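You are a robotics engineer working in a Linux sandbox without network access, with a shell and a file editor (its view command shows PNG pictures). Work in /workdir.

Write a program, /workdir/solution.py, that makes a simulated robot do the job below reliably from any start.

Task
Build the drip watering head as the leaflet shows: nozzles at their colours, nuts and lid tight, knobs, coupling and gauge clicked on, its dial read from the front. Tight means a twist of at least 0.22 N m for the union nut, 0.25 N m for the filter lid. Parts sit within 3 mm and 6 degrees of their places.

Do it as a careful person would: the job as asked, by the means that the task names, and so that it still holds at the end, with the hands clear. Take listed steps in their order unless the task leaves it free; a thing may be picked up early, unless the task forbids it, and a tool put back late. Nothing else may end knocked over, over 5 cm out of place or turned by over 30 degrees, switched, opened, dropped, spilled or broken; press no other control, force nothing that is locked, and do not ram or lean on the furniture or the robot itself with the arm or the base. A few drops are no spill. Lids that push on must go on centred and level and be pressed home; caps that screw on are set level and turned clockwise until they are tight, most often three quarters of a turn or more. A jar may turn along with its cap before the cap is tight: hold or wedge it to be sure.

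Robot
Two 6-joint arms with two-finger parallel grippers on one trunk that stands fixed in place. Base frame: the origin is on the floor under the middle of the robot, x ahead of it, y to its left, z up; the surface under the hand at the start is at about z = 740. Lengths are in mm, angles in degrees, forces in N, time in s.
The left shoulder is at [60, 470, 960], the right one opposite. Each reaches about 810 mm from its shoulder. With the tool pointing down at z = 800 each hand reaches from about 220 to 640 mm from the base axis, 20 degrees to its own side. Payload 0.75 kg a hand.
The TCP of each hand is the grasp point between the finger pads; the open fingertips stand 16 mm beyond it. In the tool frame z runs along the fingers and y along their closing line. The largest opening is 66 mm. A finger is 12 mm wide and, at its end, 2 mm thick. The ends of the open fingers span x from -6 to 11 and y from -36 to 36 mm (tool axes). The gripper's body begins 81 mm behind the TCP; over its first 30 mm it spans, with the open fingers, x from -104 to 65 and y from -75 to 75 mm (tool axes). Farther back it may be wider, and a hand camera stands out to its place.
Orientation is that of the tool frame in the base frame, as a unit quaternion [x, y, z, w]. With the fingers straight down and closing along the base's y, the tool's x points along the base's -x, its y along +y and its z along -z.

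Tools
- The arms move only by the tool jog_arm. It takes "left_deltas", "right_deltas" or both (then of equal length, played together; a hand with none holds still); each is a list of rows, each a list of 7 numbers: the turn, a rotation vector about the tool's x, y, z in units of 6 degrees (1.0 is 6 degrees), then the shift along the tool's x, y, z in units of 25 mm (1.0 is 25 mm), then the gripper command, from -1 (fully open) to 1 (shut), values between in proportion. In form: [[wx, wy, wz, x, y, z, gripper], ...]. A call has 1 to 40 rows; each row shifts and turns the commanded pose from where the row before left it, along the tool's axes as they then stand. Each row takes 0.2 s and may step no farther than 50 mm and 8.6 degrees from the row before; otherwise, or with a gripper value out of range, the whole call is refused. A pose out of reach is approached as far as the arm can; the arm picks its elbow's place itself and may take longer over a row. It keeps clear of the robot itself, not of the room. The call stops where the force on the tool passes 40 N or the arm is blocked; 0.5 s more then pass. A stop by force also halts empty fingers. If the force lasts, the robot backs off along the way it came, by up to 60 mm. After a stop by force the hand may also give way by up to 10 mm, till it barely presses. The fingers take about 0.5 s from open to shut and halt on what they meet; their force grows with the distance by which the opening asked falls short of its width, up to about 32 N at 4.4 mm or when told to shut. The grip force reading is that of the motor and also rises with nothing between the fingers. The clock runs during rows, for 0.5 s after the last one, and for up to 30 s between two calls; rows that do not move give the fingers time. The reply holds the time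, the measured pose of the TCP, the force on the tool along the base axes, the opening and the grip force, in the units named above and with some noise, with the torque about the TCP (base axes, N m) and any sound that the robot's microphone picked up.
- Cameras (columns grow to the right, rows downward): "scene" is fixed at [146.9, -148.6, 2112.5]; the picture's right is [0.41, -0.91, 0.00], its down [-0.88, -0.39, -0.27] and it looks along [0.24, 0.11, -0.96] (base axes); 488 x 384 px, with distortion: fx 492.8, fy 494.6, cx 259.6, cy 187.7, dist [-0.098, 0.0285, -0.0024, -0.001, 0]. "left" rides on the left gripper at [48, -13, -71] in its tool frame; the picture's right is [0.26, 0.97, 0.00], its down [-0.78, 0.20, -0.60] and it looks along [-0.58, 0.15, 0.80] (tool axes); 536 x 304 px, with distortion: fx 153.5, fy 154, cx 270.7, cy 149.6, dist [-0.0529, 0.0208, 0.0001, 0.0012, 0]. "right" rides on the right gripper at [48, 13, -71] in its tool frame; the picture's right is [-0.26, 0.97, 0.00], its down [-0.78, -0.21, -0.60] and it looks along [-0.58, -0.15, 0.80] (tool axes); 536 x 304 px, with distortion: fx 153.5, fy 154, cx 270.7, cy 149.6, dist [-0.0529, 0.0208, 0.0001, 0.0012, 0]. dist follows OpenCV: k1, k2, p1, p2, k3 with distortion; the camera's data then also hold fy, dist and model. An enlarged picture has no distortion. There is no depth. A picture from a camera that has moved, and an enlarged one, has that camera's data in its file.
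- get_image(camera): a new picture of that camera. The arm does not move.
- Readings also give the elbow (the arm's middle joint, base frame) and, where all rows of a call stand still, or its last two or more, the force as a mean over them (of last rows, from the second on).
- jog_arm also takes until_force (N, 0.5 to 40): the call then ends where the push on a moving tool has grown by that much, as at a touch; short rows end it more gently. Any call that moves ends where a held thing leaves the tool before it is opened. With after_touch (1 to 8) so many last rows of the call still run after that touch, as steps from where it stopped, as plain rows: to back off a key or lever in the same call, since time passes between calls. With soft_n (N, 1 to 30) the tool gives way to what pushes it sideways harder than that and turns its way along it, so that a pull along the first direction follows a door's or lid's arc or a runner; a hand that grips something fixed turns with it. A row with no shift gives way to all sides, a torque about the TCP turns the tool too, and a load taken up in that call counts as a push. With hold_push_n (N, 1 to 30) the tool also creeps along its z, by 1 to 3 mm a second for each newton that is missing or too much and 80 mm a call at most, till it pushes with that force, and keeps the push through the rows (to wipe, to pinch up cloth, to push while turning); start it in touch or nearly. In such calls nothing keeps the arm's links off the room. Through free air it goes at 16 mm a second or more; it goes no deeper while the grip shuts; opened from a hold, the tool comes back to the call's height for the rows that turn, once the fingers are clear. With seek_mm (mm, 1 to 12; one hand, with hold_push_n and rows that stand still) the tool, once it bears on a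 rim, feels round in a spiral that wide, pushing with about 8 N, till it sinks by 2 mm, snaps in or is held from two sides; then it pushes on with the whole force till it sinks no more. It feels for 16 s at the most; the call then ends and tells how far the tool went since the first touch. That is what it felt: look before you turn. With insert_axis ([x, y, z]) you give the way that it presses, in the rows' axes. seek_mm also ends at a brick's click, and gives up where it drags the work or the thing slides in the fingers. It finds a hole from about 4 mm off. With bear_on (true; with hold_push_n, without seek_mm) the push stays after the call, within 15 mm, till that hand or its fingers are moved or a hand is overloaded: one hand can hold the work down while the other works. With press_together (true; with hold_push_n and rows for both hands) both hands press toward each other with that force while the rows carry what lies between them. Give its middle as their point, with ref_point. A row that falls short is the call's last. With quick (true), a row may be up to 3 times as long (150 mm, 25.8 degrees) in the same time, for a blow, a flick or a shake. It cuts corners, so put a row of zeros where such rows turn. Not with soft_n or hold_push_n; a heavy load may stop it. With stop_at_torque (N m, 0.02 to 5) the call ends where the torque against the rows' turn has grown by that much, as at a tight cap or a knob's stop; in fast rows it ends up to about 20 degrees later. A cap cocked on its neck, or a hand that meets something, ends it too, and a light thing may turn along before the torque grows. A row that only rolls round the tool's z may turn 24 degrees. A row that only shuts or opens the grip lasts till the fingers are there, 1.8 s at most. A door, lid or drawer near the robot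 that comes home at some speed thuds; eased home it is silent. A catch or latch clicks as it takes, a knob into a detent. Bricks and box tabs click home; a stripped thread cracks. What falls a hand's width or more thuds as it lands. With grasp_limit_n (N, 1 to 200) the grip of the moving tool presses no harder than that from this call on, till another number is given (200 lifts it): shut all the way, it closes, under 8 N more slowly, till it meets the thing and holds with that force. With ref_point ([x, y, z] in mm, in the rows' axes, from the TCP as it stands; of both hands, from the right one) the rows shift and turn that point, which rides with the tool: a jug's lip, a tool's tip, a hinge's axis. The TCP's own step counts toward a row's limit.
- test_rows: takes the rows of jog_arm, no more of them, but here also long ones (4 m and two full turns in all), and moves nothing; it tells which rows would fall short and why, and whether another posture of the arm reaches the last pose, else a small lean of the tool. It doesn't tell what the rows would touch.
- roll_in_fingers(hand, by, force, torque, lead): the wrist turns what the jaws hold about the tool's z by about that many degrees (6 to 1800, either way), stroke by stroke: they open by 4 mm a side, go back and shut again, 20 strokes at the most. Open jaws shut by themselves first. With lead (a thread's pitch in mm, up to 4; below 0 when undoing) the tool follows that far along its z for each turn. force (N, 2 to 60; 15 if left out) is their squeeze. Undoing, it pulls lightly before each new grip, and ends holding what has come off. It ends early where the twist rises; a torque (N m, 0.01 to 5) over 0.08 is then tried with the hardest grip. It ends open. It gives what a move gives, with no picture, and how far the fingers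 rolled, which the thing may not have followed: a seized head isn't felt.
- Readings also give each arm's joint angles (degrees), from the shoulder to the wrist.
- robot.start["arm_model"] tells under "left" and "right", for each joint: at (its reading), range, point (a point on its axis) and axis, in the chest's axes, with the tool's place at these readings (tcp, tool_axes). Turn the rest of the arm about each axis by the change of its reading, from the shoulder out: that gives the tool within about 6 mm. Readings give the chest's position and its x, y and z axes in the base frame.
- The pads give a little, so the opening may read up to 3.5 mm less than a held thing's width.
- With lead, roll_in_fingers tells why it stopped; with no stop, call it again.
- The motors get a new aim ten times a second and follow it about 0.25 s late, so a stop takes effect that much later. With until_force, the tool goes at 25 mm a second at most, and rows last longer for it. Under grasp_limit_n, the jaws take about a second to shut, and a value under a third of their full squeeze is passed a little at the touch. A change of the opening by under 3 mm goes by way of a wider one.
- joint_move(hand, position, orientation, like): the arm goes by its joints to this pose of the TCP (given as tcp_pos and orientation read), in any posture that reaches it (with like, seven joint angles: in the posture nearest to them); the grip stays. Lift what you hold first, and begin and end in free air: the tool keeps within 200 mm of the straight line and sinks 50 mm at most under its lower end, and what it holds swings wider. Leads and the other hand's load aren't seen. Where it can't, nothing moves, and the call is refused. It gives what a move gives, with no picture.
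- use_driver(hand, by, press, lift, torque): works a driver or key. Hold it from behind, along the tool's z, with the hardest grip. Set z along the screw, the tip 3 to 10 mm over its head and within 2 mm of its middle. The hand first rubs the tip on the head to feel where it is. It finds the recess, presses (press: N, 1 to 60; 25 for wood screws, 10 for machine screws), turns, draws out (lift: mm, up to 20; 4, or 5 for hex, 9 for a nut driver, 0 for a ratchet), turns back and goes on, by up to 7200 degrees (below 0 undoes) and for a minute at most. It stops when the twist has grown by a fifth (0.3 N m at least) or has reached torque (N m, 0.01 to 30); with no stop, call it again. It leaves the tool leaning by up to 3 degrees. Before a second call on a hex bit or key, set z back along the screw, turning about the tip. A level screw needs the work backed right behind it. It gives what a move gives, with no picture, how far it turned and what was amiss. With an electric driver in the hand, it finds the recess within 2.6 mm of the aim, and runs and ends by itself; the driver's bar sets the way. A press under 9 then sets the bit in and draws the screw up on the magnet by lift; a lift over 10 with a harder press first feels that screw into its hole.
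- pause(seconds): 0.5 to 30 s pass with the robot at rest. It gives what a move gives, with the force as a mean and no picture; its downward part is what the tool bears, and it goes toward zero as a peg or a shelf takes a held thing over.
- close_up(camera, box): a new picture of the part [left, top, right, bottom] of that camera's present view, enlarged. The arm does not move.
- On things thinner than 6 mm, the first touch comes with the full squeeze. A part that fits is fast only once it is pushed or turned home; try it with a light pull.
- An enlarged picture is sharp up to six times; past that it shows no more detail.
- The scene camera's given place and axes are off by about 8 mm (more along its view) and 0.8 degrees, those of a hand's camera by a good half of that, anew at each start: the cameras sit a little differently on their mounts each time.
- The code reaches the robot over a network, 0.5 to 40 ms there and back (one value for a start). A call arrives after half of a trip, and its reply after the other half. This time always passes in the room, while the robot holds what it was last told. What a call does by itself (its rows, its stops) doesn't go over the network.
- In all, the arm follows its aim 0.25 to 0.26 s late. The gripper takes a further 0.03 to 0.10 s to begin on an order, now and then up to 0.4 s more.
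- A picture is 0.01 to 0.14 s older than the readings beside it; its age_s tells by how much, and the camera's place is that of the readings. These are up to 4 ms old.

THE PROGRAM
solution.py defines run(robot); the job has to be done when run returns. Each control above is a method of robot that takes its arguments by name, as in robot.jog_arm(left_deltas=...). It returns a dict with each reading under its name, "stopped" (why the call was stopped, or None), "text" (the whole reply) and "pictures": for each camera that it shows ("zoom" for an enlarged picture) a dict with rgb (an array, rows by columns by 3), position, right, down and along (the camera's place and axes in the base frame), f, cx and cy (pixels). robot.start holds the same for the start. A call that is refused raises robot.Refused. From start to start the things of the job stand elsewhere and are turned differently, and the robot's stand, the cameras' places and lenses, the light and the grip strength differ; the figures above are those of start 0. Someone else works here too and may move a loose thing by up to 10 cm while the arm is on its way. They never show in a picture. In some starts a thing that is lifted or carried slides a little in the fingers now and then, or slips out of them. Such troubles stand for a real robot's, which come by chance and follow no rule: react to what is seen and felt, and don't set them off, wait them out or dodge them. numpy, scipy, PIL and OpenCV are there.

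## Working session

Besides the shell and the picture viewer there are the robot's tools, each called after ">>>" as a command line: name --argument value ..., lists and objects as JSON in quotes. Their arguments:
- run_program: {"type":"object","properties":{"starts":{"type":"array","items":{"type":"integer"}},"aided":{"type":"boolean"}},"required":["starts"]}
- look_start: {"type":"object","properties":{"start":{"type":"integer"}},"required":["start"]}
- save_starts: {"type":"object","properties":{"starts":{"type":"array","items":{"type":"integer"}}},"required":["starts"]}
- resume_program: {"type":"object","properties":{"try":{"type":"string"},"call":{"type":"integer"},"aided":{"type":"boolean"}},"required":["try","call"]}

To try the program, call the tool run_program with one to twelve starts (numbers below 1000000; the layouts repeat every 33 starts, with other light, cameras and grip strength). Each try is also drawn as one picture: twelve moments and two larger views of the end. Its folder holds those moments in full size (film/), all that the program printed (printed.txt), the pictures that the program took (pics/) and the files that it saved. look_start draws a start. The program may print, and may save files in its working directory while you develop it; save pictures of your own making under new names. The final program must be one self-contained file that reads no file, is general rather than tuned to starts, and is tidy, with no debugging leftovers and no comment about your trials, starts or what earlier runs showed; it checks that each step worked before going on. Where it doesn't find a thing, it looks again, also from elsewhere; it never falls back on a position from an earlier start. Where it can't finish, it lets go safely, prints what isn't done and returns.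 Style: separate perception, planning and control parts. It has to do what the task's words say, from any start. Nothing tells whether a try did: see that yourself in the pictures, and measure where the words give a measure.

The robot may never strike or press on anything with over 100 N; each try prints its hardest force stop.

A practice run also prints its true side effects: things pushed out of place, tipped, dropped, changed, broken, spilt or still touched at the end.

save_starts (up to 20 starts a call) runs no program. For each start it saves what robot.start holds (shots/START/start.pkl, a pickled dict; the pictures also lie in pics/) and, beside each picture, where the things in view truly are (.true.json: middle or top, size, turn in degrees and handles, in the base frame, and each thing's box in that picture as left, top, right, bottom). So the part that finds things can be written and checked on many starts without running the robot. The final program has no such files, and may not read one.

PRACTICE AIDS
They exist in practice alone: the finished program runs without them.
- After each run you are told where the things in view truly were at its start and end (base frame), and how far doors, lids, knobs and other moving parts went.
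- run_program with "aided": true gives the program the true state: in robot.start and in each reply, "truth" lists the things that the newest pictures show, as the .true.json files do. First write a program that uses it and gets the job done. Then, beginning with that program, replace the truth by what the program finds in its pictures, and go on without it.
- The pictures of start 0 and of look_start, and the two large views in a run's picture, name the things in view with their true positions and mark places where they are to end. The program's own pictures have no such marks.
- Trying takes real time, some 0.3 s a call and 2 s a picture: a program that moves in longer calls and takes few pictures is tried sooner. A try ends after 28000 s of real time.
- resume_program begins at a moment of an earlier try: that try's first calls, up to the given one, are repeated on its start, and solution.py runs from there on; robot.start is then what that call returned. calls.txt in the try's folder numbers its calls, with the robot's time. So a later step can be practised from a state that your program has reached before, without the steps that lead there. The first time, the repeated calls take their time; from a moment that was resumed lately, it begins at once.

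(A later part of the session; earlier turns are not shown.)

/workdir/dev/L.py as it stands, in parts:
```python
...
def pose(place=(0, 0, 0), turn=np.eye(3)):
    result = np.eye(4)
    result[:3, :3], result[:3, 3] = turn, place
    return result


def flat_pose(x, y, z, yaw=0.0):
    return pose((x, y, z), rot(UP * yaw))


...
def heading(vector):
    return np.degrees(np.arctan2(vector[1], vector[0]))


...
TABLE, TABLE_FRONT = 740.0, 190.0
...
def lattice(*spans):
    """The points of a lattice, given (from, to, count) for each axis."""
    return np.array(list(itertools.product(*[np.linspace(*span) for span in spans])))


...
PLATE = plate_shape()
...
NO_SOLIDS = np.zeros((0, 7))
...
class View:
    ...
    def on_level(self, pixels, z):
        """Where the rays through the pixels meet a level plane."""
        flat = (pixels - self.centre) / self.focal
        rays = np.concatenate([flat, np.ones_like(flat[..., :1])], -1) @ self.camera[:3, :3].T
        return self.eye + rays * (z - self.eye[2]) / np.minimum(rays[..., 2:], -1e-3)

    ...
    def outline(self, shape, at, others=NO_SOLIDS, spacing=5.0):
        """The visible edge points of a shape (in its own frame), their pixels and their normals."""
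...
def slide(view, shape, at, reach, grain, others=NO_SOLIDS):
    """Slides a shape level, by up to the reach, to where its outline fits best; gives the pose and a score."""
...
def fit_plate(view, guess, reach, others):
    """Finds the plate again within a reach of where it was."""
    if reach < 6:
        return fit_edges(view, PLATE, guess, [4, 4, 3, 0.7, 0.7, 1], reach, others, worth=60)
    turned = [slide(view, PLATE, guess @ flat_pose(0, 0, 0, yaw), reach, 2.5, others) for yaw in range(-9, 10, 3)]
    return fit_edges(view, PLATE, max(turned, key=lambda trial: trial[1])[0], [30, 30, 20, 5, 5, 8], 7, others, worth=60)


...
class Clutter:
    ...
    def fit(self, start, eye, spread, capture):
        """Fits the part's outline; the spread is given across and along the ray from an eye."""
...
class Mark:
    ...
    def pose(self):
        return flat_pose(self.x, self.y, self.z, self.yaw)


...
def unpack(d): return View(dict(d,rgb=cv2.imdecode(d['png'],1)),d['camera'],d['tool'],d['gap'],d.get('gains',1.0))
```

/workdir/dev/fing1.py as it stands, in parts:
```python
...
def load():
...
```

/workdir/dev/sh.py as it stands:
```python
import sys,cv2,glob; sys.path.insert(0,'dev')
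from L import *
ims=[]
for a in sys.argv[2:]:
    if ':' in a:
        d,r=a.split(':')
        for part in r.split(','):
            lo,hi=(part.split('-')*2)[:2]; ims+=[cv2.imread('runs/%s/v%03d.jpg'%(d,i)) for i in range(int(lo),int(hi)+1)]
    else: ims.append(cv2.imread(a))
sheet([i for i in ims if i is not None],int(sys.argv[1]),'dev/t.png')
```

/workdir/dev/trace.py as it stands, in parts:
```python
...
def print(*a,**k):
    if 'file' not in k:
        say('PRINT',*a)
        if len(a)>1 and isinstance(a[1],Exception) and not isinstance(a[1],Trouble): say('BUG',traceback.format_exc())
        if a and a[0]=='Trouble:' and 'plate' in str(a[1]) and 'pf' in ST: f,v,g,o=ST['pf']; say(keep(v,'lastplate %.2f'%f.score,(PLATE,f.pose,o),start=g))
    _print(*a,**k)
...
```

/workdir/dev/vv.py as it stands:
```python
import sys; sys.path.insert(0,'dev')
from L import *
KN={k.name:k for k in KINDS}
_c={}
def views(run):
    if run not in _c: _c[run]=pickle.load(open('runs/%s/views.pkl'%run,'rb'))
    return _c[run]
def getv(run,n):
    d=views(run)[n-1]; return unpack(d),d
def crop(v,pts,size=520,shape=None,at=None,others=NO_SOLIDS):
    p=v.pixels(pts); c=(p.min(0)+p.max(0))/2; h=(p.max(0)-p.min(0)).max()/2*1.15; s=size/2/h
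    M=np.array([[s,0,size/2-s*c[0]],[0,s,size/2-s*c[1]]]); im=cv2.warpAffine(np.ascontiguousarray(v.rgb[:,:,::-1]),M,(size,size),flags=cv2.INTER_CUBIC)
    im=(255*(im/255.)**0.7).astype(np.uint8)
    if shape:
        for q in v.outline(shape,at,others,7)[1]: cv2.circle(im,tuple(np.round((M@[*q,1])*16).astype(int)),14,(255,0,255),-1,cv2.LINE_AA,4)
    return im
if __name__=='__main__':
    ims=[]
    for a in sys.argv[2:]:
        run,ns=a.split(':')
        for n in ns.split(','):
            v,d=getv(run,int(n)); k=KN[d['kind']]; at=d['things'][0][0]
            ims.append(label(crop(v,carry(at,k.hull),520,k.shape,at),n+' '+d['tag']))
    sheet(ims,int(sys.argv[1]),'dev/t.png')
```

>>> run_program --starts '[231,237,239,246,247,248,249,250,251,252,258,263]'

```text
start 231: the program ran to its end; ended at 1425 s after 952 calls; force stops 0; side effects: none; picture: runs/037_start231/film.png
truly, at the start (base frame, mm): manifold plate middle [572.0, 48.0, 779.0], turned -92.0 degrees; rubber seal middle [440.0, 400.0, 757.0], turned -90.0 degrees; red nozzle middle [505.0, 330.0, 771.0], turned -90.0 degrees; rubber seal middle [440.0, 330.0, 757.0], turned -90.0 degrees; blue nozzle middle [505.0, 260.0, 771.0], turned -90.0 degrees; rubber seal middle [440.0, 260.0, 757.0], turned -90.0 degrees; yellow nozzle middle [505.0, 400.0, 771.0], turned -90.0 degrees; filter screen middle [618.0, -326.0, 772.0], turned -9.0 degrees; filter gasket middle [443.0, -257.0, 757.0], turned -91.0 degrees; union nut middle [575.0, 405.0, 756.0], turned -90.0 degrees; valve knob middle [643.0, 400.0, 758.0], turned -90.0 degrees; union nut middle [575.0, 330.0, 756.0], turned -90.0 degrees; valve knob middle [643.0, 330.0, 758.0], turned -90.0 degrees; union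 nut middle [575.0, 255.0, 756.0], turned -90.0 degrees; valve knob middle [655.0, 245.0, 758.0], turned 162.0 degrees; filter lid middle [534.0, -168.0, 763.0], turned -91.0 degrees
truly, at the end (base frame, mm): manifold plate middle [312.0, 41.0, 779.0], turned -94.0 degrees; rubber seal middle [249.0, -32.0, 788.0], turned -139.0 degrees; rubber seal middle [255.0, 45.0, 788.0], turned -137.0 degrees; blue nozzle middle [254.0, 45.0, 814.0], turned -127.0 degrees; rubber seal middle [259.0, 123.0, 788.0], turned -127.0 degrees; yellow nozzle middle [249.0, -33.0, 814.0], turned -142.0 degrees; filter gasket middle [377.0, 38.0, 804.0], turned -95.0 degrees; union nut middle [249.0, -33.0, 796.0], turned -169.0 degrees; valve knob middle [309.0, -37.0, 798.0], turned -154.0 degrees; union nut middle [254.0, 45.0, 796.0], turned -154.0 degrees; valve knob middle [314.0, 41.0, 798.0], turned -124.0 degrees; union nut middle [259.0, 123.0, 796.0], turned -139.0 degrees; valve knob middle [319.0, 119.0, 798.0], turned 113.0 degrees; filter lid middle [378.0, 37.0, 821.0], turned -71.0 degrees; pressure gauge middle [373.0, -41.0, 802.0], turned -93.0 degrees; parts board middle [535.0, 330.0, 749.0], turned -90.0 degrees

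start 237: the program ran to its end; ended at 1754 s after 1196 calls; force stops 0; side effects: none; picture: runs/037_start237/film.png
truly, at the start (base frame, mm): manifold plate middle [536.0, 41.0, 779.0], turned -86.0 degrees; rubber seal middle [440.0, 400.0, 757.0], turned -90.0 degrees; red nozzle middle [494.0, 310.0, 771.0], turned -174.0 degrees; rubber seal middle [440.0, 330.0, 757.0], turned -90.0 degrees; blue nozzle middle [505.0, 260.0, 771.0], turned -90.0 degrees; rubber seal middle [440.0, 260.0, 757.0], turned -90.0 degrees; yellow nozzle middle [505.0, 400.0, 771.0], turned -90.0 degrees; filter screen middle [334.0, 84.0, 764.0], turned 106.0 degrees; filter gasket middle [421.0, -296.0, 757.0], turned -91.0 degrees; union nut middle [575.0, 405.0, 756.0], turned -90.0 degrees; valve knob middle [634.0, 385.0, 758.0], turned 17.0 degrees; union nut middle [575.0, 330.0, 756.0], turned -90.0 degrees; valve knob middle [643.0, 330.0, 758.0], turned -90.0 degrees; union nut middle [575.0, 255.0, 756.0], turned -90.0 degrees; valve knob middle [643.0, 260.0, 758.0], turned -90.0 degrees; filter lid middle [503.0, -227.0, 763.0], turned 0.0 degrees
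truly, at the end (base frame, mm): manifold plate middle [322.0, 8.0, 779.0], turned -85.0 degrees; red nozzle middle [258.0, 81.0, 814.0], turned 128.0 degrees; rubber seal middle [265.0, 3.0, 788.0], turned -141.0 degrees; blue nozzle middle [265.0, 4.0, 814.0], turned -132.0 degrees; rubber seal middle [259.0, 81.0, 788.0], turned -139.0 degrees; yellow nozzle middle [271.0, -74.0, 814.0], turned -146.0 degrees; filter screen middle [388.0, 15.0, 806.0], turned 113.0 degrees; filter gasket middle [389.0, 14.0, 804.0], turned -83.0 degrees; union nut middle [271.0, -74.0, 796.0], turned -173.0 degrees; valve knob middle [331.0, -69.0, 798.0], turned -53.0 degrees; union nut middle [265.0, 4.0, 796.0], turned -156.0 degrees; valve knob middle [324.0, 9.0, 798.0], turned -129.0 degrees; union nut middle [258.0, 81.0, 796.0], turned -160.0 degrees; valve knob middle [318.0, 86.0, 798.0], turned -130.0 degrees; filter lid middle [388.0, 14.0, 821.0], turned 1.0 degrees; hose coupling middle [382.0, 92.0, 812.0], turned -124.0 degrees
Trouble: the fingers closed to 28 mm on the hose coupling
Trouble: the right hand cannot reach [384.  97. 843.]
Trouble: the union nut is not seen any more

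start 239: the program ran to its end; ended at 1748 s after 1175 calls; force stops 0; side effects: none; picture: runs/037_start239/film.png
truly, at the start (base frame, mm): manifold plate middle [548.0, -61.0, 779.0], turned -86.0 degrees; rubber seal middle [440.0, 300.0, 757.0], turned -90.0 degrees; red nozzle middle [505.0, 230.0, 771.0], turned -90.0 degrees; rubber seal middle [440.0, 230.0, 757.0], turned -90.0 degrees; blue nozzle middle [505.0, 160.0, 771.0], turned -90.0 degrees; rubber seal middle [440.0, 160.0, 757.0], turned -90.0 degrees; yellow nozzle middle [505.0, 300.0, 771.0], turned -90.0 degrees; filter screen middle [688.0, -377.0, 754.0], turned 90.0 degrees; filter gasket middle [443.0, -369.0, 757.0], turned -87.0 degrees; union nut middle [575.0, 305.0, 756.0], turned -90.0 degrees; valve knob middle [643.0, 300.0, 758.0], turned -90.0 degrees; union nut middle [575.0, 230.0, 756.0], turned -90.0 degrees; valve knob middle [643.0, 230.0, 758.0], turned -90.0 degrees; union nut middle [556.0, 143.0, 756.0], turned -61.0 degrees; valve knob middle [643.0, 160.0, 758.0], turned -90.0 degrees; filter lid middle [529.0, -275.0, 763.0], turned -87.0 degrees
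truly, at the end (base frame, mm): manifold plate middle [310.0, -59.0, 779.0], turned -88.0 degrees; red nozzle middle [249.0, 16.0, 814.0], turned -134.0 degrees; blue nozzle middle [252.0, -61.0, 814.0], turned -137.0 degrees; rubber seal middle [248.0, 17.0, 788.0], turned -119.0 degrees; yellow nozzle middle [255.0, -139.0, 814.0], turned -179.0 degrees; filter gasket middle [376.0, -56.0, 804.0], turned -57.0 degrees; union nut middle [255.0, -139.0, 796.0], turned -163.0 degrees; valve knob middle [315.0, -136.0, 798.0], turned -149.0 degrees; union nut middle [252.0, -61.0, 796.0], turned -147.0 degrees; valve knob middle [312.0, -59.0, 798.0], turned -133.0 degrees; union nut middle [249.0, 17.0, 796.0], turned -134.0 degrees; valve knob middle [309.0, 19.0, 798.0], turned -148.0 degrees; filter lid middle [376.0, -56.0, 821.0], turned -61.0 degrees; hose coupling middle [372.0, 22.0, 812.0], turned -42.0 degrees; pressure gauge middle [379.0, -134.0, 802.0], turned -89.0 degrees; parts board middle [521.0, -344.0, 749.0], turned -88.0 degrees
Trouble: the fingers closed to 28 mm on the hose coupling

start 246: the program ran to its end; ended at 1662 s after 1142 calls; force stops 0; side effects: none; picture: runs/037_start246/film.png
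truly, at the start (base frame, mm): manifold plate middle [487.0, 90.0, 779.0], turned -2.0 degrees; rubber seal middle [440.0, 450.0, 757.0], turned -90.0 degrees; red nozzle middle [505.0, 380.0, 771.0], turned -90.0 degrees; rubber seal middle [440.0, 380.0, 757.0], turned -90.0 degrees; blue nozzle middle [505.0, 310.0, 771.0], turned -90.0 degrees; rubber seal middle [440.0, 310.0, 757.0], turned -90.0 degrees; yellow nozzle middle [505.0, 450.0, 771.0], turned -90.0 degrees; filter screen middle [332.0, -119.0, 764.0], turned -162.0 degrees; filter gasket middle [455.0, -210.0, 757.0], turned -90.0 degrees; union nut middle [575.0, 455.0, 756.0], turned -90.0 degrees; valve knob middle [630.0, 457.0, 758.0], turned 113.0 degrees; union nut middle [575.0, 380.0, 756.0], turned -90.0 degrees; valve knob middle [636.0, 394.0, 758.0], turned -60.0 degrees; union nut middle [590.0, 321.0, 756.0], turned 162.0 degrees; valve knob middle [643.0, 310.0, 758.0], turned -90.0 degrees; filter lid middle [545.0, -120.0, 763.0], turned -90.0 degrees
truly, at the end (base frame, mm): manifold plate middle [322.0, 85.0, 779.0], turned 1.0 degrees; rubber seal middle [400.0, 29.0, 788.0], turned -150.0 degrees; red nozzle middle [245.0, 27.0, 814.0], turned -152.0 degrees; rubber seal middle [323.0, 27.0, 788.0], turned -134.0 degrees; blue nozzle middle [323.0, 28.0, 814.0], turned -139.0 degrees; rubber seal middle [245.0, 26.0, 788.0], turned -144.0 degrees; yellow nozzle middle [401.0, 29.0, 814.0], turned -152.0 degrees; filter screen middle [321.0, 150.0, 806.0], turned -129.0 degrees; filter gasket middle [321.0, 152.0, 804.0], turned -10.0 degrees; union nut middle [401.0, 29.0, 796.0], turned 104.0 degrees; valve knob middle [400.0, 89.0, 798.0], turned 70.0 degrees;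 union nut middle [323.0, 27.0, 796.0], turned -148.0 degrees; valve knob middle [322.0, 87.0, 798.0], turned -118.0 degrees; union nut middle [245.0, 26.0, 796.0], turned 91.0 degrees; valve knob middle [244.0, 86.0, 798.0], turned -148.0 degrees; filter lid middle [321.0, 151.0, 821.0], turned -79.0 degrees
Trouble: the hose coupling is not seen in its place

start 247: the program ran to its end; ended at 419 s after 235 calls; force stops 0; side effects: none; picture: runs/037_start247/film.png
truly, at the start (base frame, mm): manifold plate middle [518.0, 40.0, 779.0], turned 13.0 degrees; rubber seal middle [440.0, 400.0, 757.0], turned -90.0 degrees; red nozzle middle [505.0, 330.0, 771.0], turned -90.0 degrees; rubber seal middle [440.0, 330.0, 757.0], turned -90.0 degrees; blue nozzle middle [505.0, 260.0, 771.0], turned -90.0 degrees; rubber seal middle [440.0, 260.0, 757.0], turned -90.0 degrees; yellow nozzle middle [505.0, 400.0, 771.0], turned -90.0 degrees; filter screen middle [349.0, -183.0, 754.0], turned 86.0 degrees; filter gasket middle [443.0, -260.0, 757.0], turned -90.0 degrees; union nut middle [565.0, 386.0, 756.0], turned 160.0 degrees; valve knob middle [643.0, 400.0, 758.0], turned -90.0 degrees; union nut middle [575.0, 330.0, 756.0], turned -90.0 degrees; valve knob middle [643.0, 330.0, 758.0], turned -90.0 degrees; union nut middle [579.0, 264.0, 756.0], turned 36.0 degrees; valve knob middle [640.0, 249.0, 758.0], turned 125.0 degrees; filter lid middle [534.0, -171.0, 763.0], turned -90.0 degrees
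truly, at the end (base frame, mm): manifold plate middle [518.0, 40.0, 779.0], turned 13.0 degrees; rubber seal middle [440.0, 400.0, 757.0], turned -90.0 degrees; red nozzle middle [505.0, 330.0, 771.0], turned -90.0 degrees; rubber seal middle [440.0, 330.0, 757.0], turned -90.0 degrees; blue nozzle middle [505.0, 260.0, 771.0], turned -90.0 degrees; rubber seal middle [440.0, 260.0, 757.0], turned -90.0 degrees; yellow nozzle middle [505.0, 400.0, 771.0], turned -90.0 degrees; filter screen middle [349.0, -183.0, 754.0], turned 86.0 degrees; filter gasket middle [443.0, -260.0, 757.0], turned -90.0 degrees; union nut middle [565.0, 386.0, 756.0], turned 160.0 degrees; valve knob middle [643.0, 400.0, 758.0], turned -90.0 degrees; union nut middle [575.0, 330.0, 756.0], turned -90.0 degrees; valve knob middle [643.0, 330.0, 758.0], turned -90.0 degrees; union nut middle [579.0, 264.0, 756.0], turned 36.0 degrees; valve knob middle [640.0, 249.0, 758.0], turned 125.0 degrees; filter lid middle [534.0, -171.0, 763.0], turned -90.0 degrees
Trouble: the plate is not to be found
Trouble: the plate is not to be found
Trouble: the plate is not to be found
Trouble: the plate is not to be found
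Trouble: the plate is not to be found
Trouble: the plate is not to be found
Not done: filter screen
Not done: filter gasket
Not done: filter lid
Not done: hose coupling
Not done: pressure gauge
Not done: valve knob
Not done: valve knob
Not done: valve knob
Not done: rubber seal
Not done: rubber seal
Not done: rubber seal
Not done: red nozzle
Not done: blue nozzle
Not done: yellow nozzle
Not done: union nut
Not done: union nut
Not done: union nut

start 248: the program ran to its end; ended at 414 s after 235 calls; force stops 0; side effects: none; picture: runs/037_start248/film.png
truly, at the start (base frame, mm): manifold plate middle [527.0, 96.0, 779.0], turned 94.0 degrees; rubber seal middle [485.0, 453.0, 757.0], turned -90.0 degrees; red nozzle middle [550.0, 384.0, 771.0], turned -90.0 degrees; rubber seal middle [485.0, 383.0, 757.0], turned -90.0 degrees; blue nozzle middle [551.0, 314.0, 771.0], turned -90.0 degrees; rubber seal middle [486.0, 313.0, 757.0], turned -90.0 degrees; yellow nozzle middle [550.0, 454.0, 771.0], turned -90.0 degrees; filter screen middle [647.0, -263.0, 772.0], turned -50.0 degrees; filter gasket middle [499.0, -222.0, 757.0], turned -88.0 degrees; union nut middle [620.0, 459.0, 756.0], turned -90.0 degrees; valve knob middle [688.0, 455.0, 758.0], turned -90.0 degrees; union nut middle [630.0, 370.0, 756.0], turned 44.0 degrees; valve knob middle [688.0, 385.0, 758.0], turned -90.0 degrees; union nut middle [621.0, 309.0, 756.0], turned -90.0 degrees; valve knob middle [689.0, 315.0, 758.0], turned -90.0 degrees; filter lid middle [594.0, -123.0, 763.0], turned 158.0 degrees
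truly, at the end (base frame, mm): manifold plate middle [527.0, 96.0, 779.0], turned 94.0 degrees; rubber seal middle [485.0, 453.0, 757.0], turned -90.0 degrees; red nozzle middle [550.0, 384.0, 771.0], turned -90.0 degrees; rubber seal middle [485.0, 383.0, 757.0], turned -90.0 degrees; blue nozzle middle [551.0, 314.0, 771.0], turned -90.0 degrees; rubber seal middle [486.0, 313.0, 757.0], turned -90.0 degrees; yellow nozzle middle [550.0, 454.0, 771.0], turned -90.0 degrees; filter screen middle [647.0, -263.0, 772.0], turned -50.0 degrees; filter gasket middle [499.0, -222.0, 757.0], turned -88.0 degrees; union nut middle [620.0, 459.0, 756.0], turned -90.0 degrees; valve knob middle [688.0, 455.0, 758.0], turned -90.0 degrees; union nut middle [630.0, 370.0, 756.0], turned 44.0 degrees; valve knob middle [688.0, 385.0, 758.0], turned -90.0 degrees; union nut middle [621.0, 309.0, 756.0], turned -90.0 degrees; valve knob middle [689.0, 315.0, 758.0], turned -90.0 degrees; filter lid middle [594.0, -123.0, 763.0], turned 158.0 degrees
Trouble: the plate is not to be found
Trouble: the plate is not to be found
Trouble: the plate is not to be found
Trouble: the plate is not to be found
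Trouble: the plate is not to be found
Trouble: the plate is not to be found
Not done: filter screen
Not done: filter gasket
Not done: filter lid
Not done: hose coupling
Not done: pressure gauge
Not done: valve knob
Not done: valve knob
Not done: valve knob
Not done: rubber seal
Not done: rubber seal
Not done: rubber seal
Not done: red nozzle
Not done: blue nozzle
Not done: yellow nozzle
Not done: union nut
Not done: union nut
Not done: union nut

start 249: the program ran to its end; ended at 1653 s after 1085 calls; force stops 0; side effects: none; picture: runs/037_start249/film.png
truly, at the start (base frame, mm): manifold plate middle [544.0, 56.0, 779.0], turned 0.0 degrees; rubber seal middle [440.0, 400.0, 757.0], turned -90.0 degrees; red nozzle middle [505.0, 330.0, 771.0], turned -90.0 degrees; rubber seal middle [440.0, 330.0, 757.0], turned -90.0 degrees; blue nozzle middle [505.0, 260.0, 771.0], turned -90.0 degrees; rubber seal middle [440.0, 260.0, 757.0], turned -90.0 degrees; yellow nozzle middle [505.0, 400.0, 771.0], turned -90.0 degrees; filter screen middle [617.0, -118.0, 772.0], turned 123.0 degrees; filter gasket middle [434.0, -242.0, 757.0], turned -97.0 degrees; union nut middle [575.0, 405.0, 756.0], turned -90.0 degrees; valve knob middle [643.0, 400.0, 758.0], turned -90.0 degrees; union nut middle [582.0, 315.0, 756.0], turned -123.0 degrees; valve knob middle [643.0, 330.0, 758.0], turned -90.0 degrees; union nut middle [575.0, 255.0, 756.0], turned -90.0 degrees; valve knob middle [643.0, 260.0, 758.0], turned -90.0 degrees; filter lid middle [534.0, -164.0, 763.0], turned -97.0 degrees
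truly, at the end (base frame, mm): manifold plate middle [333.0, 27.0, 779.0], turned -2.0 degrees; rubber seal middle [408.0, -34.0, 788.0], turned -110.0 degrees; red nozzle middle [252.0, -27.0, 814.0], turned -140.0 degrees; rubber seal middle [330.0, -31.0, 788.0], turned -134.0 degrees; blue nozzle middle [330.0, -30.0, 814.0], turned -124.0 degrees; rubber seal middle [252.0, -28.0, 788.0], turned -134.0 degrees; yellow nozzle middle [408.0, -34.0, 814.0], turned -142.0 degrees; filter gasket middle [335.0, 93.0, 804.0], turned -62.0 degrees; union nut middle [408.0, -34.0, 796.0], turned 178.0 degrees; valve knob middle [411.0, 26.0, 798.0], turned -137.0 degrees; union nut middle [330.0, -31.0, 796.0], turned 120.0 degrees; valve knob middle [333.0, 29.0, 798.0], turned -137.0 degrees; union nut middle [252.0, -27.0, 796.0], turned -166.0 degrees; valve knob middle [255.0, 33.0, 798.0], turned -137.0 degrees; filter lid middle [335.0, 93.0, 821.0], turned -133.0 degrees; hose coupling middle [257.0, 97.0, 812.0], turned -70.0 degrees
Trouble: the fingers closed to 0 mm on the filter gasket
Trouble: the fingers closed to 32 mm on the union nut
Trouble: the fingers closed to 32 mm on the union nut

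start 250: the program ran to its end; ended at 1830 s after 1208 calls; force stops 0; side effects: none; picture: runs/037_start250/film.png
truly, at the start (base frame, mm): manifold plate middle [406.0, -71.0, 779.0], turned -1.0 degrees; rubber seal middle [440.0, 300.0, 757.0], turned -90.0 degrees; red nozzle middle [505.0, 230.0, 771.0], turned -90.0 degrees; rubber seal middle [440.0, 230.0, 757.0], turned -90.0 degrees; blue nozzle middle [505.0, 160.0, 771.0], turned -90.0 degrees; rubber seal middle [440.0, 160.0, 757.0], turned -90.0 degrees; yellow nozzle middle [505.0, 300.0, 771.0], turned -90.0 degrees; filter screen middle [505.0, -212.0, 772.0], turned -86.0 degrees; filter gasket middle [455.0, -360.0, 757.0], turned -90.0 degrees; union nut middle [579.0, 287.0, 756.0], turned -61.0 degrees; valve knob middle [643.0, 300.0, 758.0], turned -90.0 degrees; union nut middle [557.0, 211.0, 756.0], turned -161.0 degrees; valve knob middle [657.0, 227.0, 758.0], turned -58.0 degrees; union nut middle [575.0, 155.0, 756.0], turned -90.0 degrees; valve knob middle [643.0, 160.0, 758.0], turned -90.0 degrees; filter lid middle [545.0, -270.0, 763.0], turned -90.0 degrees
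truly, at the end (base frame, mm): manifold plate middle [334.0, -5.0, 779.0], turned -4.0 degrees; rubber seal middle [408.0, -68.0, 788.0], turned -85.0 degrees; red nozzle middle [252.0, -58.0, 814.0], turned -129.0 degrees; blue nozzle middle [330.0, -63.0, 814.0], turned -131.0 degrees; rubber seal middle [252.0, -57.0, 788.0], turned -117.0 degrees; yellow nozzle middle [407.0, -67.0, 814.0], turned -174.0 degrees; filter gasket middle [338.0, 61.0, 804.0], turned -75.0 degrees; union nut middle [408.0, -68.0, 796.0], turned -123.0 degrees; valve knob middle [412.0, -8.0, 798.0], turned -124.0 degrees; union nut middle [330.0, -63.0, 796.0], turned 149.0 degrees; valve knob middle [334.0, -3.0, 798.0], turned -21.0 degrees; union nut middle [252.0, -58.0, 796.0], turned -110.0 degrees; valve knob middle [256.0, 2.0, 798.0], turned -126.0 degrees; filter lid middle [338.0, 61.0, 821.0], turned -70.0 degrees; hose coupling middle [260.0, 66.0, 813.0], turned -166.0 degrees; pressure gauge middle [416.0, 56.0, 802.0], turned -4.0 degrees
Trouble: stopped in row 6 (left hand): the held thing left the tool; the commanded pose is now the measured one
Trouble: stopped in row 6 (left hand): the held thing left the tool; the commanded pose is now the measured one
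Trouble: stopped in row 6 (left hand): the held thing left the tool; the commanded pose is now the measured one
Trouble: stopped in row 6 (left hand): the held thing left the tool; the commanded pose is now the measured one
Trouble: stopped in row 6 (left hand): the held thing left the tool; the commanded pose is now the measured one
Trouble: stopped in row 4 (left hand): the held thing left the tool; the commanded pose is now the measured one

start 251: the program ran to its end; ended at 1589 s after 1061 calls; force stops 0; side effects: none; picture: runs/037_start251/film.png
truly, at the start (base frame, mm): manifold plate middle [533.0, 44.0, 779.0], turned -89.0 degrees; rubber seal middle [440.0, 400.0, 757.0], turned -90.0 degrees; red nozzle middle [505.0, 330.0, 771.0], turned -90.0 degrees; rubber seal middle [440.0, 330.0, 757.0], turned -90.0 degrees; blue nozzle middle [505.0, 260.0, 771.0], turned -90.0 degrees; rubber seal middle [440.0, 260.0, 757.0], turned -90.0 degrees; yellow nozzle middle [505.0, 400.0, 771.0], turned -90.0 degrees; filter screen middle [361.0, -187.0, 764.0], turned -83.0 degrees; filter gasket middle [455.0, -260.0, 757.0], turned -90.0 degrees; union nut middle [575.0, 405.0, 756.0], turned -90.0 degrees; valve knob middle [627.0, 386.0, 758.0], turned -137.0 degrees; union nut middle [575.0, 330.0, 756.0], turned -90.0 degrees; valve knob middle [643.0, 330.0, 758.0], turned -90.0 degrees; union nut middle [575.0, 255.0, 756.0], turned -90.0 degrees; valve knob middle [643.0, 260.0, 758.0], turned -90.0 degrees; filter lid middle [536.0, -155.0, 763.0], turned 120.0 degrees
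truly, at the end (base frame, mm): manifold plate middle [318.0, 45.0, 779.0], turned -87.0 degrees; rubber seal middle [263.0, -35.0, 788.0], turned -146.0 degrees; red nozzle middle [256.0, 120.0, 814.0], turned -136.0 degrees; rubber seal middle [260.0, 42.0, 788.0], turned -141.0 degrees; blue nozzle middle [259.0, 42.0, 814.0], turned -134.0 degrees; rubber seal middle [256.0, 119.0, 788.0], turned -128.0 degrees; yellow nozzle middle [264.0, -36.0, 814.0], turned -154.0 degrees; filter screen middle [383.0, 49.0, 806.0], turned -65.0 degrees; filter gasket middle [383.0, 47.0, 804.0], turned -114.0 degrees; union nut middle [264.0, -36.0, 796.0], turned -178.0 degrees; valve knob middle [324.0, -33.0, 798.0], turned 165.0 degrees; union nut middle [260.0, 42.0, 796.0], turned -160.0 degrees; valve knob middle [320.0, 45.0, 798.0], turned -117.0 degrees; union nut middle [256.0, 120.0, 796.0], turned -165.0 degrees; valve knob middle [316.0, 123.0, 798.0], turned -133.0 degrees; filter lid middle [384.0, 48.0, 821.0], turned 131.0 degrees

start 252: the program ran to its end; ended at 1522 s after 1052 calls; force stops 0; side effects: none; picture: runs/037_start252/film.png
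truly, at the start (base frame, mm): manifold plate middle [541.0, 49.0, 779.0], turned -87.0 degrees; rubber seal middle [440.0, 400.0, 757.0], turned -90.0 degrees; red nozzle middle [505.0, 330.0, 771.0], turned -90.0 degrees; rubber seal middle [440.0, 330.0, 757.0], turned -90.0 degrees; blue nozzle middle [505.0, 260.0, 771.0], turned -90.0 degrees; rubber seal middle [440.0, 260.0, 757.0], turned -90.0 degrees; yellow nozzle middle [505.0, 400.0, 771.0], turned -90.0 degrees; filter screen middle [389.0, -123.0, 772.0], turned -177.0 degrees; filter gasket middle [435.0, -254.0, 757.0], turned -90.0 degrees; union nut middle [584.0, 396.0, 756.0], turned 72.0 degrees; valve knob middle [643.0, 400.0, 758.0], turned -90.0 degrees; union nut middle [575.0, 330.0, 756.0], turned -90.0 degrees; valve knob middle [659.0, 321.0, 758.0], turned 121.0 degrees; union nut middle [588.0, 240.0, 756.0], turned 17.0 degrees; valve knob middle [643.0, 260.0, 758.0], turned -90.0 degrees; filter lid middle [526.0, -164.0, 763.0], turned -90.0 degrees
truly, at the end (base frame, mm): manifold plate middle [310.0, 37.0, 779.0], turned -85.0 degrees; rubber seal middle [259.0, -46.0, 788.0], turned -129.0 degrees; red nozzle middle [246.0, 110.0, 814.0], turned -148.0 degrees; rubber seal middle [252.0, 31.0, 788.0], turned -141.0 degrees; blue nozzle middle [252.0, 31.0, 814.0], turned -134.0 degrees; rubber seal middle [246.0, 109.0, 788.0], turned -116.0 degrees; yellow nozzle middle [258.0, -46.0, 814.0], turned -150.0 degrees; filter screen middle [376.0, 41.0, 806.0], turned -156.0 degrees; filter gasket middle [376.0, 42.0, 804.0], turned 44.0 degrees; union nut middle [259.0, -46.0, 796.0], turned 3.0 degrees; valve knob middle [318.0, -41.0, 798.0], turned -160.0 degrees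; union nut middle [252.0, 32.0, 796.0], turned -161.0 degrees; valve knob middle [312.0, 37.0, 798.0], turned 96.0 degrees; union nut middle [246.0, 110.0, 796.0], turned -39.0 degrees; valve knob middle [306.0, 114.0, 798.0], turned -130.0 degrees; filter lid middle [376.0, 42.0, 821.0], turned -61.0 degrees
Trouble: stopped in row 4 (right hand): the held thing left the tool; the commanded pose is now the measured one
Trouble: stopped in row 8 (right hand): the held thing left the tool; the commanded pose is now the measured one

start 258: the program ran to its end; ended at 1534 s after 1052 calls; force stops 0; side effects: none; picture: runs/037_start258/film.png
truly, at the start (base frame, mm): manifold plate middle [542.0, 46.0, 779.0], turned -90.0 degrees; rubber seal middle [440.0, 400.0, 757.0], turned -90.0 degrees; red nozzle middle [505.0, 330.0, 771.0], turned -90.0 degrees; rubber seal middle [440.0, 330.0, 757.0], turned -90.0 degrees; blue nozzle middle [505.0, 260.0, 771.0], turned -90.0 degrees; rubber seal middle [440.0, 260.0, 757.0], turned -90.0 degrees; yellow nozzle middle [505.0, 400.0, 771.0], turned -90.0 degrees; filter screen middle [562.0, -333.0, 772.0], turned -53.0 degrees; filter gasket middle [440.0, -275.0, 757.0], turned -89.0 degrees; union nut middle [575.0, 405.0, 756.0], turned -90.0 degrees; valve knob middle [643.0, 400.0, 758.0], turned -90.0 degrees; union nut middle [575.0, 330.0, 756.0], turned -90.0 degrees; valve knob middle [643.0, 330.0, 758.0], turned -90.0 degrees; union nut middle [575.0, 255.0, 756.0], turned -90.0 degrees; valve knob middle [643.0, 260.0, 758.0], turned -90.0 degrees; filter lid middle [509.0, -166.0, 763.0], turned -154.0 degrees
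truly, at the end (base frame, mm): manifold plate middle [321.0, 39.0, 779.0], turned -90.0 degrees; rubber seal middle [263.0, -39.0, 788.0], turned -144.0 degrees; red nozzle middle [262.0, 118.0, 814.0], turned -138.0 degrees; rubber seal middle [263.0, 38.0, 788.0], turned -126.0 degrees; blue nozzle middle [262.0, 39.0, 814.0], turned -119.0 degrees; rubber seal middle [262.0, 117.0, 788.0], turned -130.0 degrees; yellow nozzle middle [263.0, -39.0, 814.0], turned -154.0 degrees; filter screen middle [387.0, 40.0, 806.0], turned -6.0 degrees; filter gasket middle [387.0, 40.0, 804.0], turned -104.0 degrees; union nut middle [263.0, -39.0, 796.0], turned 180.0 degrees; valve knob middle [323.0, -39.0, 798.0], turned -150.0 degrees; union nut middle [263.0, 39.0, 796.0], turned -150.0 degrees; valve knob middle [323.0, 39.0, 798.0], turned -134.0 degrees; union nut middle [262.0, 117.0, 796.0], turned -132.0 degrees; valve knob middle [322.0, 117.0, 798.0], turned -135.0 degrees; filter lid middle [387.0, 40.0, 821.0], turned -130.0 degrees

start 263: the program ran to its end; ended at 1585 s after 1095 calls; force stops 0; side effects: none; picture: runs/037_start263/film.png
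truly, at the start (base frame, mm): manifold plate middle [491.0, -11.0, 779.0], turned -89.0 degrees; rubber seal middle [440.0, 350.0, 757.0], turned -90.0 degrees; red nozzle middle [525.0, 261.0, 771.0], turned -77.0 degrees; rubber seal middle [440.0, 280.0, 757.0], turned -90.0 degrees; blue nozzle middle [505.0, 210.0, 771.0], turned -90.0 degrees; rubber seal middle [440.0, 210.0, 757.0], turned -90.0 degrees; yellow nozzle middle [505.0, 350.0, 771.0], turned -90.0 degrees; filter screen middle [635.0, -337.0, 772.0], turned -152.0 degrees; filter gasket middle [455.0, -310.0, 757.0], turned -90.0 degrees; union nut middle [581.0, 326.0, 756.0], turned 160.0 degrees; valve knob middle [643.0, 350.0, 758.0], turned -90.0 degrees; union nut middle [574.0, 264.0, 756.0], turned -105.0 degrees; valve knob middle [643.0, 280.0, 758.0], turned -90.0 degrees; union nut middle [575.0, 205.0, 756.0], turned -90.0 degrees; valve knob middle [643.0, 210.0, 758.0], turned -90.0 degrees; filter lid middle [545.0, -220.0, 763.0], turned -90.0 degrees
truly, at the end (base frame, mm): manifold plate middle [320.0, -9.0, 779.0], turned -87.0 degrees; rubber seal middle [266.0, -91.0, 788.0], turned -141.0 degrees; red nozzle middle [258.0, 66.0, 814.0], turned -110.0 degrees; rubber seal middle [262.0, -12.0, 788.0], turned -140.0 degrees; blue nozzle middle [262.0, -12.0, 814.0], turned -134.0 degrees; rubber seal middle [258.0, 65.0, 788.0], turned -105.0 degrees; yellow nozzle middle [266.0, -90.0, 814.0], turned -153.0 degrees; filter gasket middle [385.0, -6.0, 804.0], turned -85.0 degrees; union nut middle [262.0, -12.0, 796.0], turned 87.0 degrees; valve knob middle [326.0, -87.0, 798.0], turned -148.0 degrees; union nut middle [266.0, -90.0, 796.0], turned -160.0 degrees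; valve knob middle [322.0, -9.0, 798.0], turned -118.0 degrees; union nut middle [258.0, 65.0, 796.0], turned -129.0 degrees; valve knob middle [318.0, 69.0, 798.0], turned -118.0 degrees; filter lid middle [386.0, -6.0, 821.0], turned -80.0 degrees; hose coupling middle [382.0, 72.0, 812.0], turned -160.0 degrees
Trouble: the fingers closed to 28 mm on the hose coupling
Trouble: the fingers closed to 28 mm on the hose coupling
Trouble: the union nut is not seen any more
```

```bash
cd /workdir && head -24 runs/037_start247/log.txt | cut -c1-150; head -20 runs/037_start248/log.txt | cut -c1-150; export OMP_NUM_THREADS=1 OPENBLAS_NUM_THREADS=1; python3 dev/sh.py 3 037_start247:1-3 037_start248:1-3
```

```text
   3.6 mount 0.97 [ 53.66 -14.62 -75.67]
   3.6 mount 0.94 [ 51.98  15.11 -70.08]
   7.5   travel off left [-0.2  1.8 -9.1  1.5  0.5 -0.2] [-0.4  0.  -1.1  0.9  0.1 -0.3]
   7.5 find_plate 0.00 0 [0. 0. 0.] v1
   9.5 find_plate 0.00 0 [0. 0. 0.] v2
  12.1 find_plate 0.30 84 [ 510. -204.  747.] v3
  14.9 find_plate 0.00 0 [0. 0. 0.] v4
  21.3 find_plate 0.00 0 [0. 0. 0.] v5
  27.4 find_plate 0.00 0 [0. 0. 0.] v6
  33.4 find_plate 0.22 441 [ 491. -153.  750.] v7
  40.3 find_plate 0.21 404 [ 521. -225.  731.] v8
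  42.3 find_plate 0.00 0 [0. 0. 0.] v9
  44.7 find_plate 0.44 84 [ 477. -239.  779.] v10
  47.5 find_plate 0.00 0 [0. 0. 0.] v11
  54.1 find_plate 0.00 0 [0. 0. 0.] v12
  60.3 find_plate 0.00 0 [0. 0. 0.] v13
  67.3 find_plate 0.00 0 [0. 0. 0.] v14
  67.3 PRINT Trouble: the plate is not to be found
  67.3 RECOVER call 38 
  78.3 find_plate 0.00 0 [0. 0. 0.] v15
  80.4 find_plate 0.00 0 [0. 0. 0.] v16
  83.0 find_plate 0.32 77 [ 513. -192.  750.] v17
  85.9 find_plate 0.00 0 [0. 0. 0.] v18
  92.3 find_plate 0.00 0 [0. 0. 0.] v19
   3.2 mount 0.99 [ 48.67 -12.73 -74.48]
   3.2 mount 0.93 [ 49.58   9.45 -63.82]
   7.0 find_plate 0.25 259 [ 653. -167.  731.] v1
   9.1 find_plate 0.24 229 [ 692. -214.  750.] v2
  11.8 find_plate 0.27 90 [ 512. -211.  755.] v3
  14.4 find_plate 0.00 0 [0. 0. 0.] v4
  20.5 find_plate 0.00 0 [0. 0. 0.] v5
  26.4 find_plate 0.30 261 [624. 312. 744.] v6
  32.5 find_plate 0.00 0 [0. 0. 0.] v7
  39.2 find_plate 0.22 344 [660. 305. 731.] v8
  41.2 find_plate 0.27 268 [ 575. -315.  754.] v9
  43.8 find_plate 0.31 127 [621. 266. 775.] v10
  46.5 find_plate 0.21 474 [565. 335. 742.] v11
  53.1 find_plate 0.00 0 [0. 0. 0.] v12
  59.4 find_plate 0.27 214 [475. 538. 750.] v13
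  66.5 find_plate 0.00 0 [0. 0. 0.] v14
  66.5 PRINT Trouble: the plate is not to be found
  66.5 RECOVER call 38 
  77.2 find_plate 0.28 266 [ 651. -161.  724.] v15
  79.3 find_plate 0.00 0 [0. 0. 0.] v16
```

View /workdir/dev/t.png

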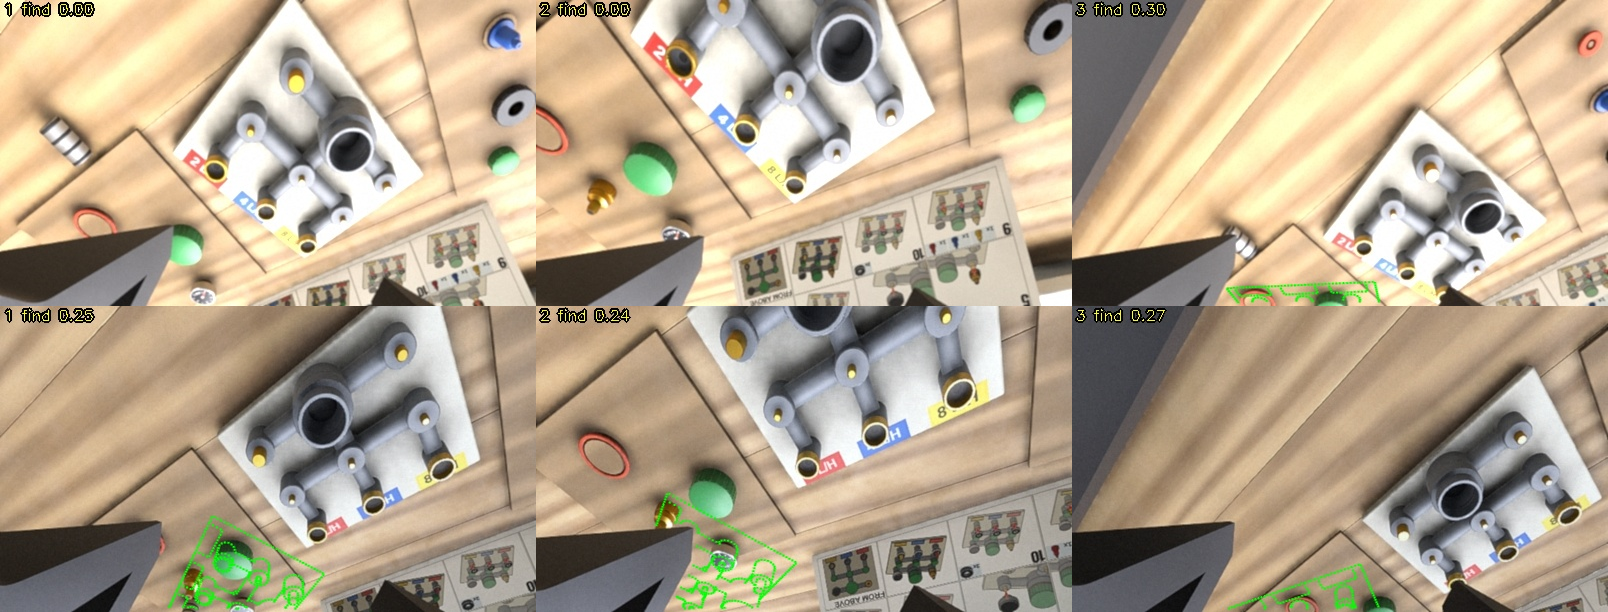

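```bash
cd /workdir && export OMP_NUM_THREADS=1 OPENBLAS_NUM_THREADS=1 && cat > dev/f1.py <<'EOF'
from vv import *
import glob
def find_plate2(view, others=NO_SOLIDS):
    def likeliest(guesses, count):
        return sorted(guesses, key=lambda guess: -guess[1] * len(view.outline(PLATE, guess[0], others)[0]) ** 0.5)[:count]
    centres = view.on_level(lattice((0.2, 0.8, 5), (0.3, 0.7, 2)) * view.size, TABLE)
    guesses = [slide(view, PLATE, flat_pose(*centre, yaw), 60, 3.5, others) for centre in centres for yaw in range(0, 360, 9)]
    guesses = sorted(guesses, key=lambda guess: -guess[1])[:40]
    fits = [fit_plate(view, at, 15, others) for at, _ in likeliest(guesses, 5)]
    return max(fits, key=lambda fit: fit.score * min(1, fit.points / 250))
for run in sys.argv[1:]:
    V=pickle.load(open('runs/%s/views.pkl'%run,'rb')); F=[(i,d) for i,d in enumerate(V) if d['tag'].startswith('find')][:7]
    for i,d in F:
        v=unpack(d); t=time.time(); f=find_plate2(v); print(run,i+1,d['tag'],'→ %.2f'%f.score,f.points,f.pose[:3,3].round(),'yaw %.0f'%heading(f.pose[:,0]),'%.1fs'%(time.time()-t),flush=True)
EOF
python3 dev/f1.py 037_start247 037_start248
```

```text
037_start247 1 find 0.00 → 0.41 679 [429.  23. 740.] yaw 12 1.9s
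037_start247 2 find 0.00 → 0.85 652 [507.  40. 740.] yaw 12 2.0s
037_start247 3 find 0.30 → 0.74 556 [505.  40. 734.] yaw 12 2.0s
037_start247 4 find 0.00 → 0.74 548 [502.  36. 739.] yaw 12 1.9s
037_start247 5 find 0.00 → 0.74 385 [527.  44. 744.] yaw 15 2.0s
037_start247 6 find 0.00 → 0.24 459 [259.   3. 748.] yaw 89 2.0s
037_start247 7 find 0.22 → 0.31 545 [ 516. -249.  715.] yaw 91 2.0s
037_start248 1 find 0.25 → 0.86 673 [513. 102. 733.] yaw 93 2.1s
037_start248 2 find 0.24 → 0.87 614 [514. 100. 737.] yaw 93 2.1s
037_start248 3 find 0.27 → 0.85 563 [514. 104. 730.] yaw 93 2.0s
037_start248 4 find 0.00 → 0.82 592 [510.  96. 734.] yaw 93 2.1s
037_start248 5 find 0.00 → 0.83 398 [545.  64. 717.] yaw 97 2.0s
037_start248 6 find 0.30 → 0.31 513 [495. 319. 741.] yaw -92 1.9s
037_start248 7 find 0.00 → 0.26 621 [ 442. -245.  748.] yaw -84 2.1s
```

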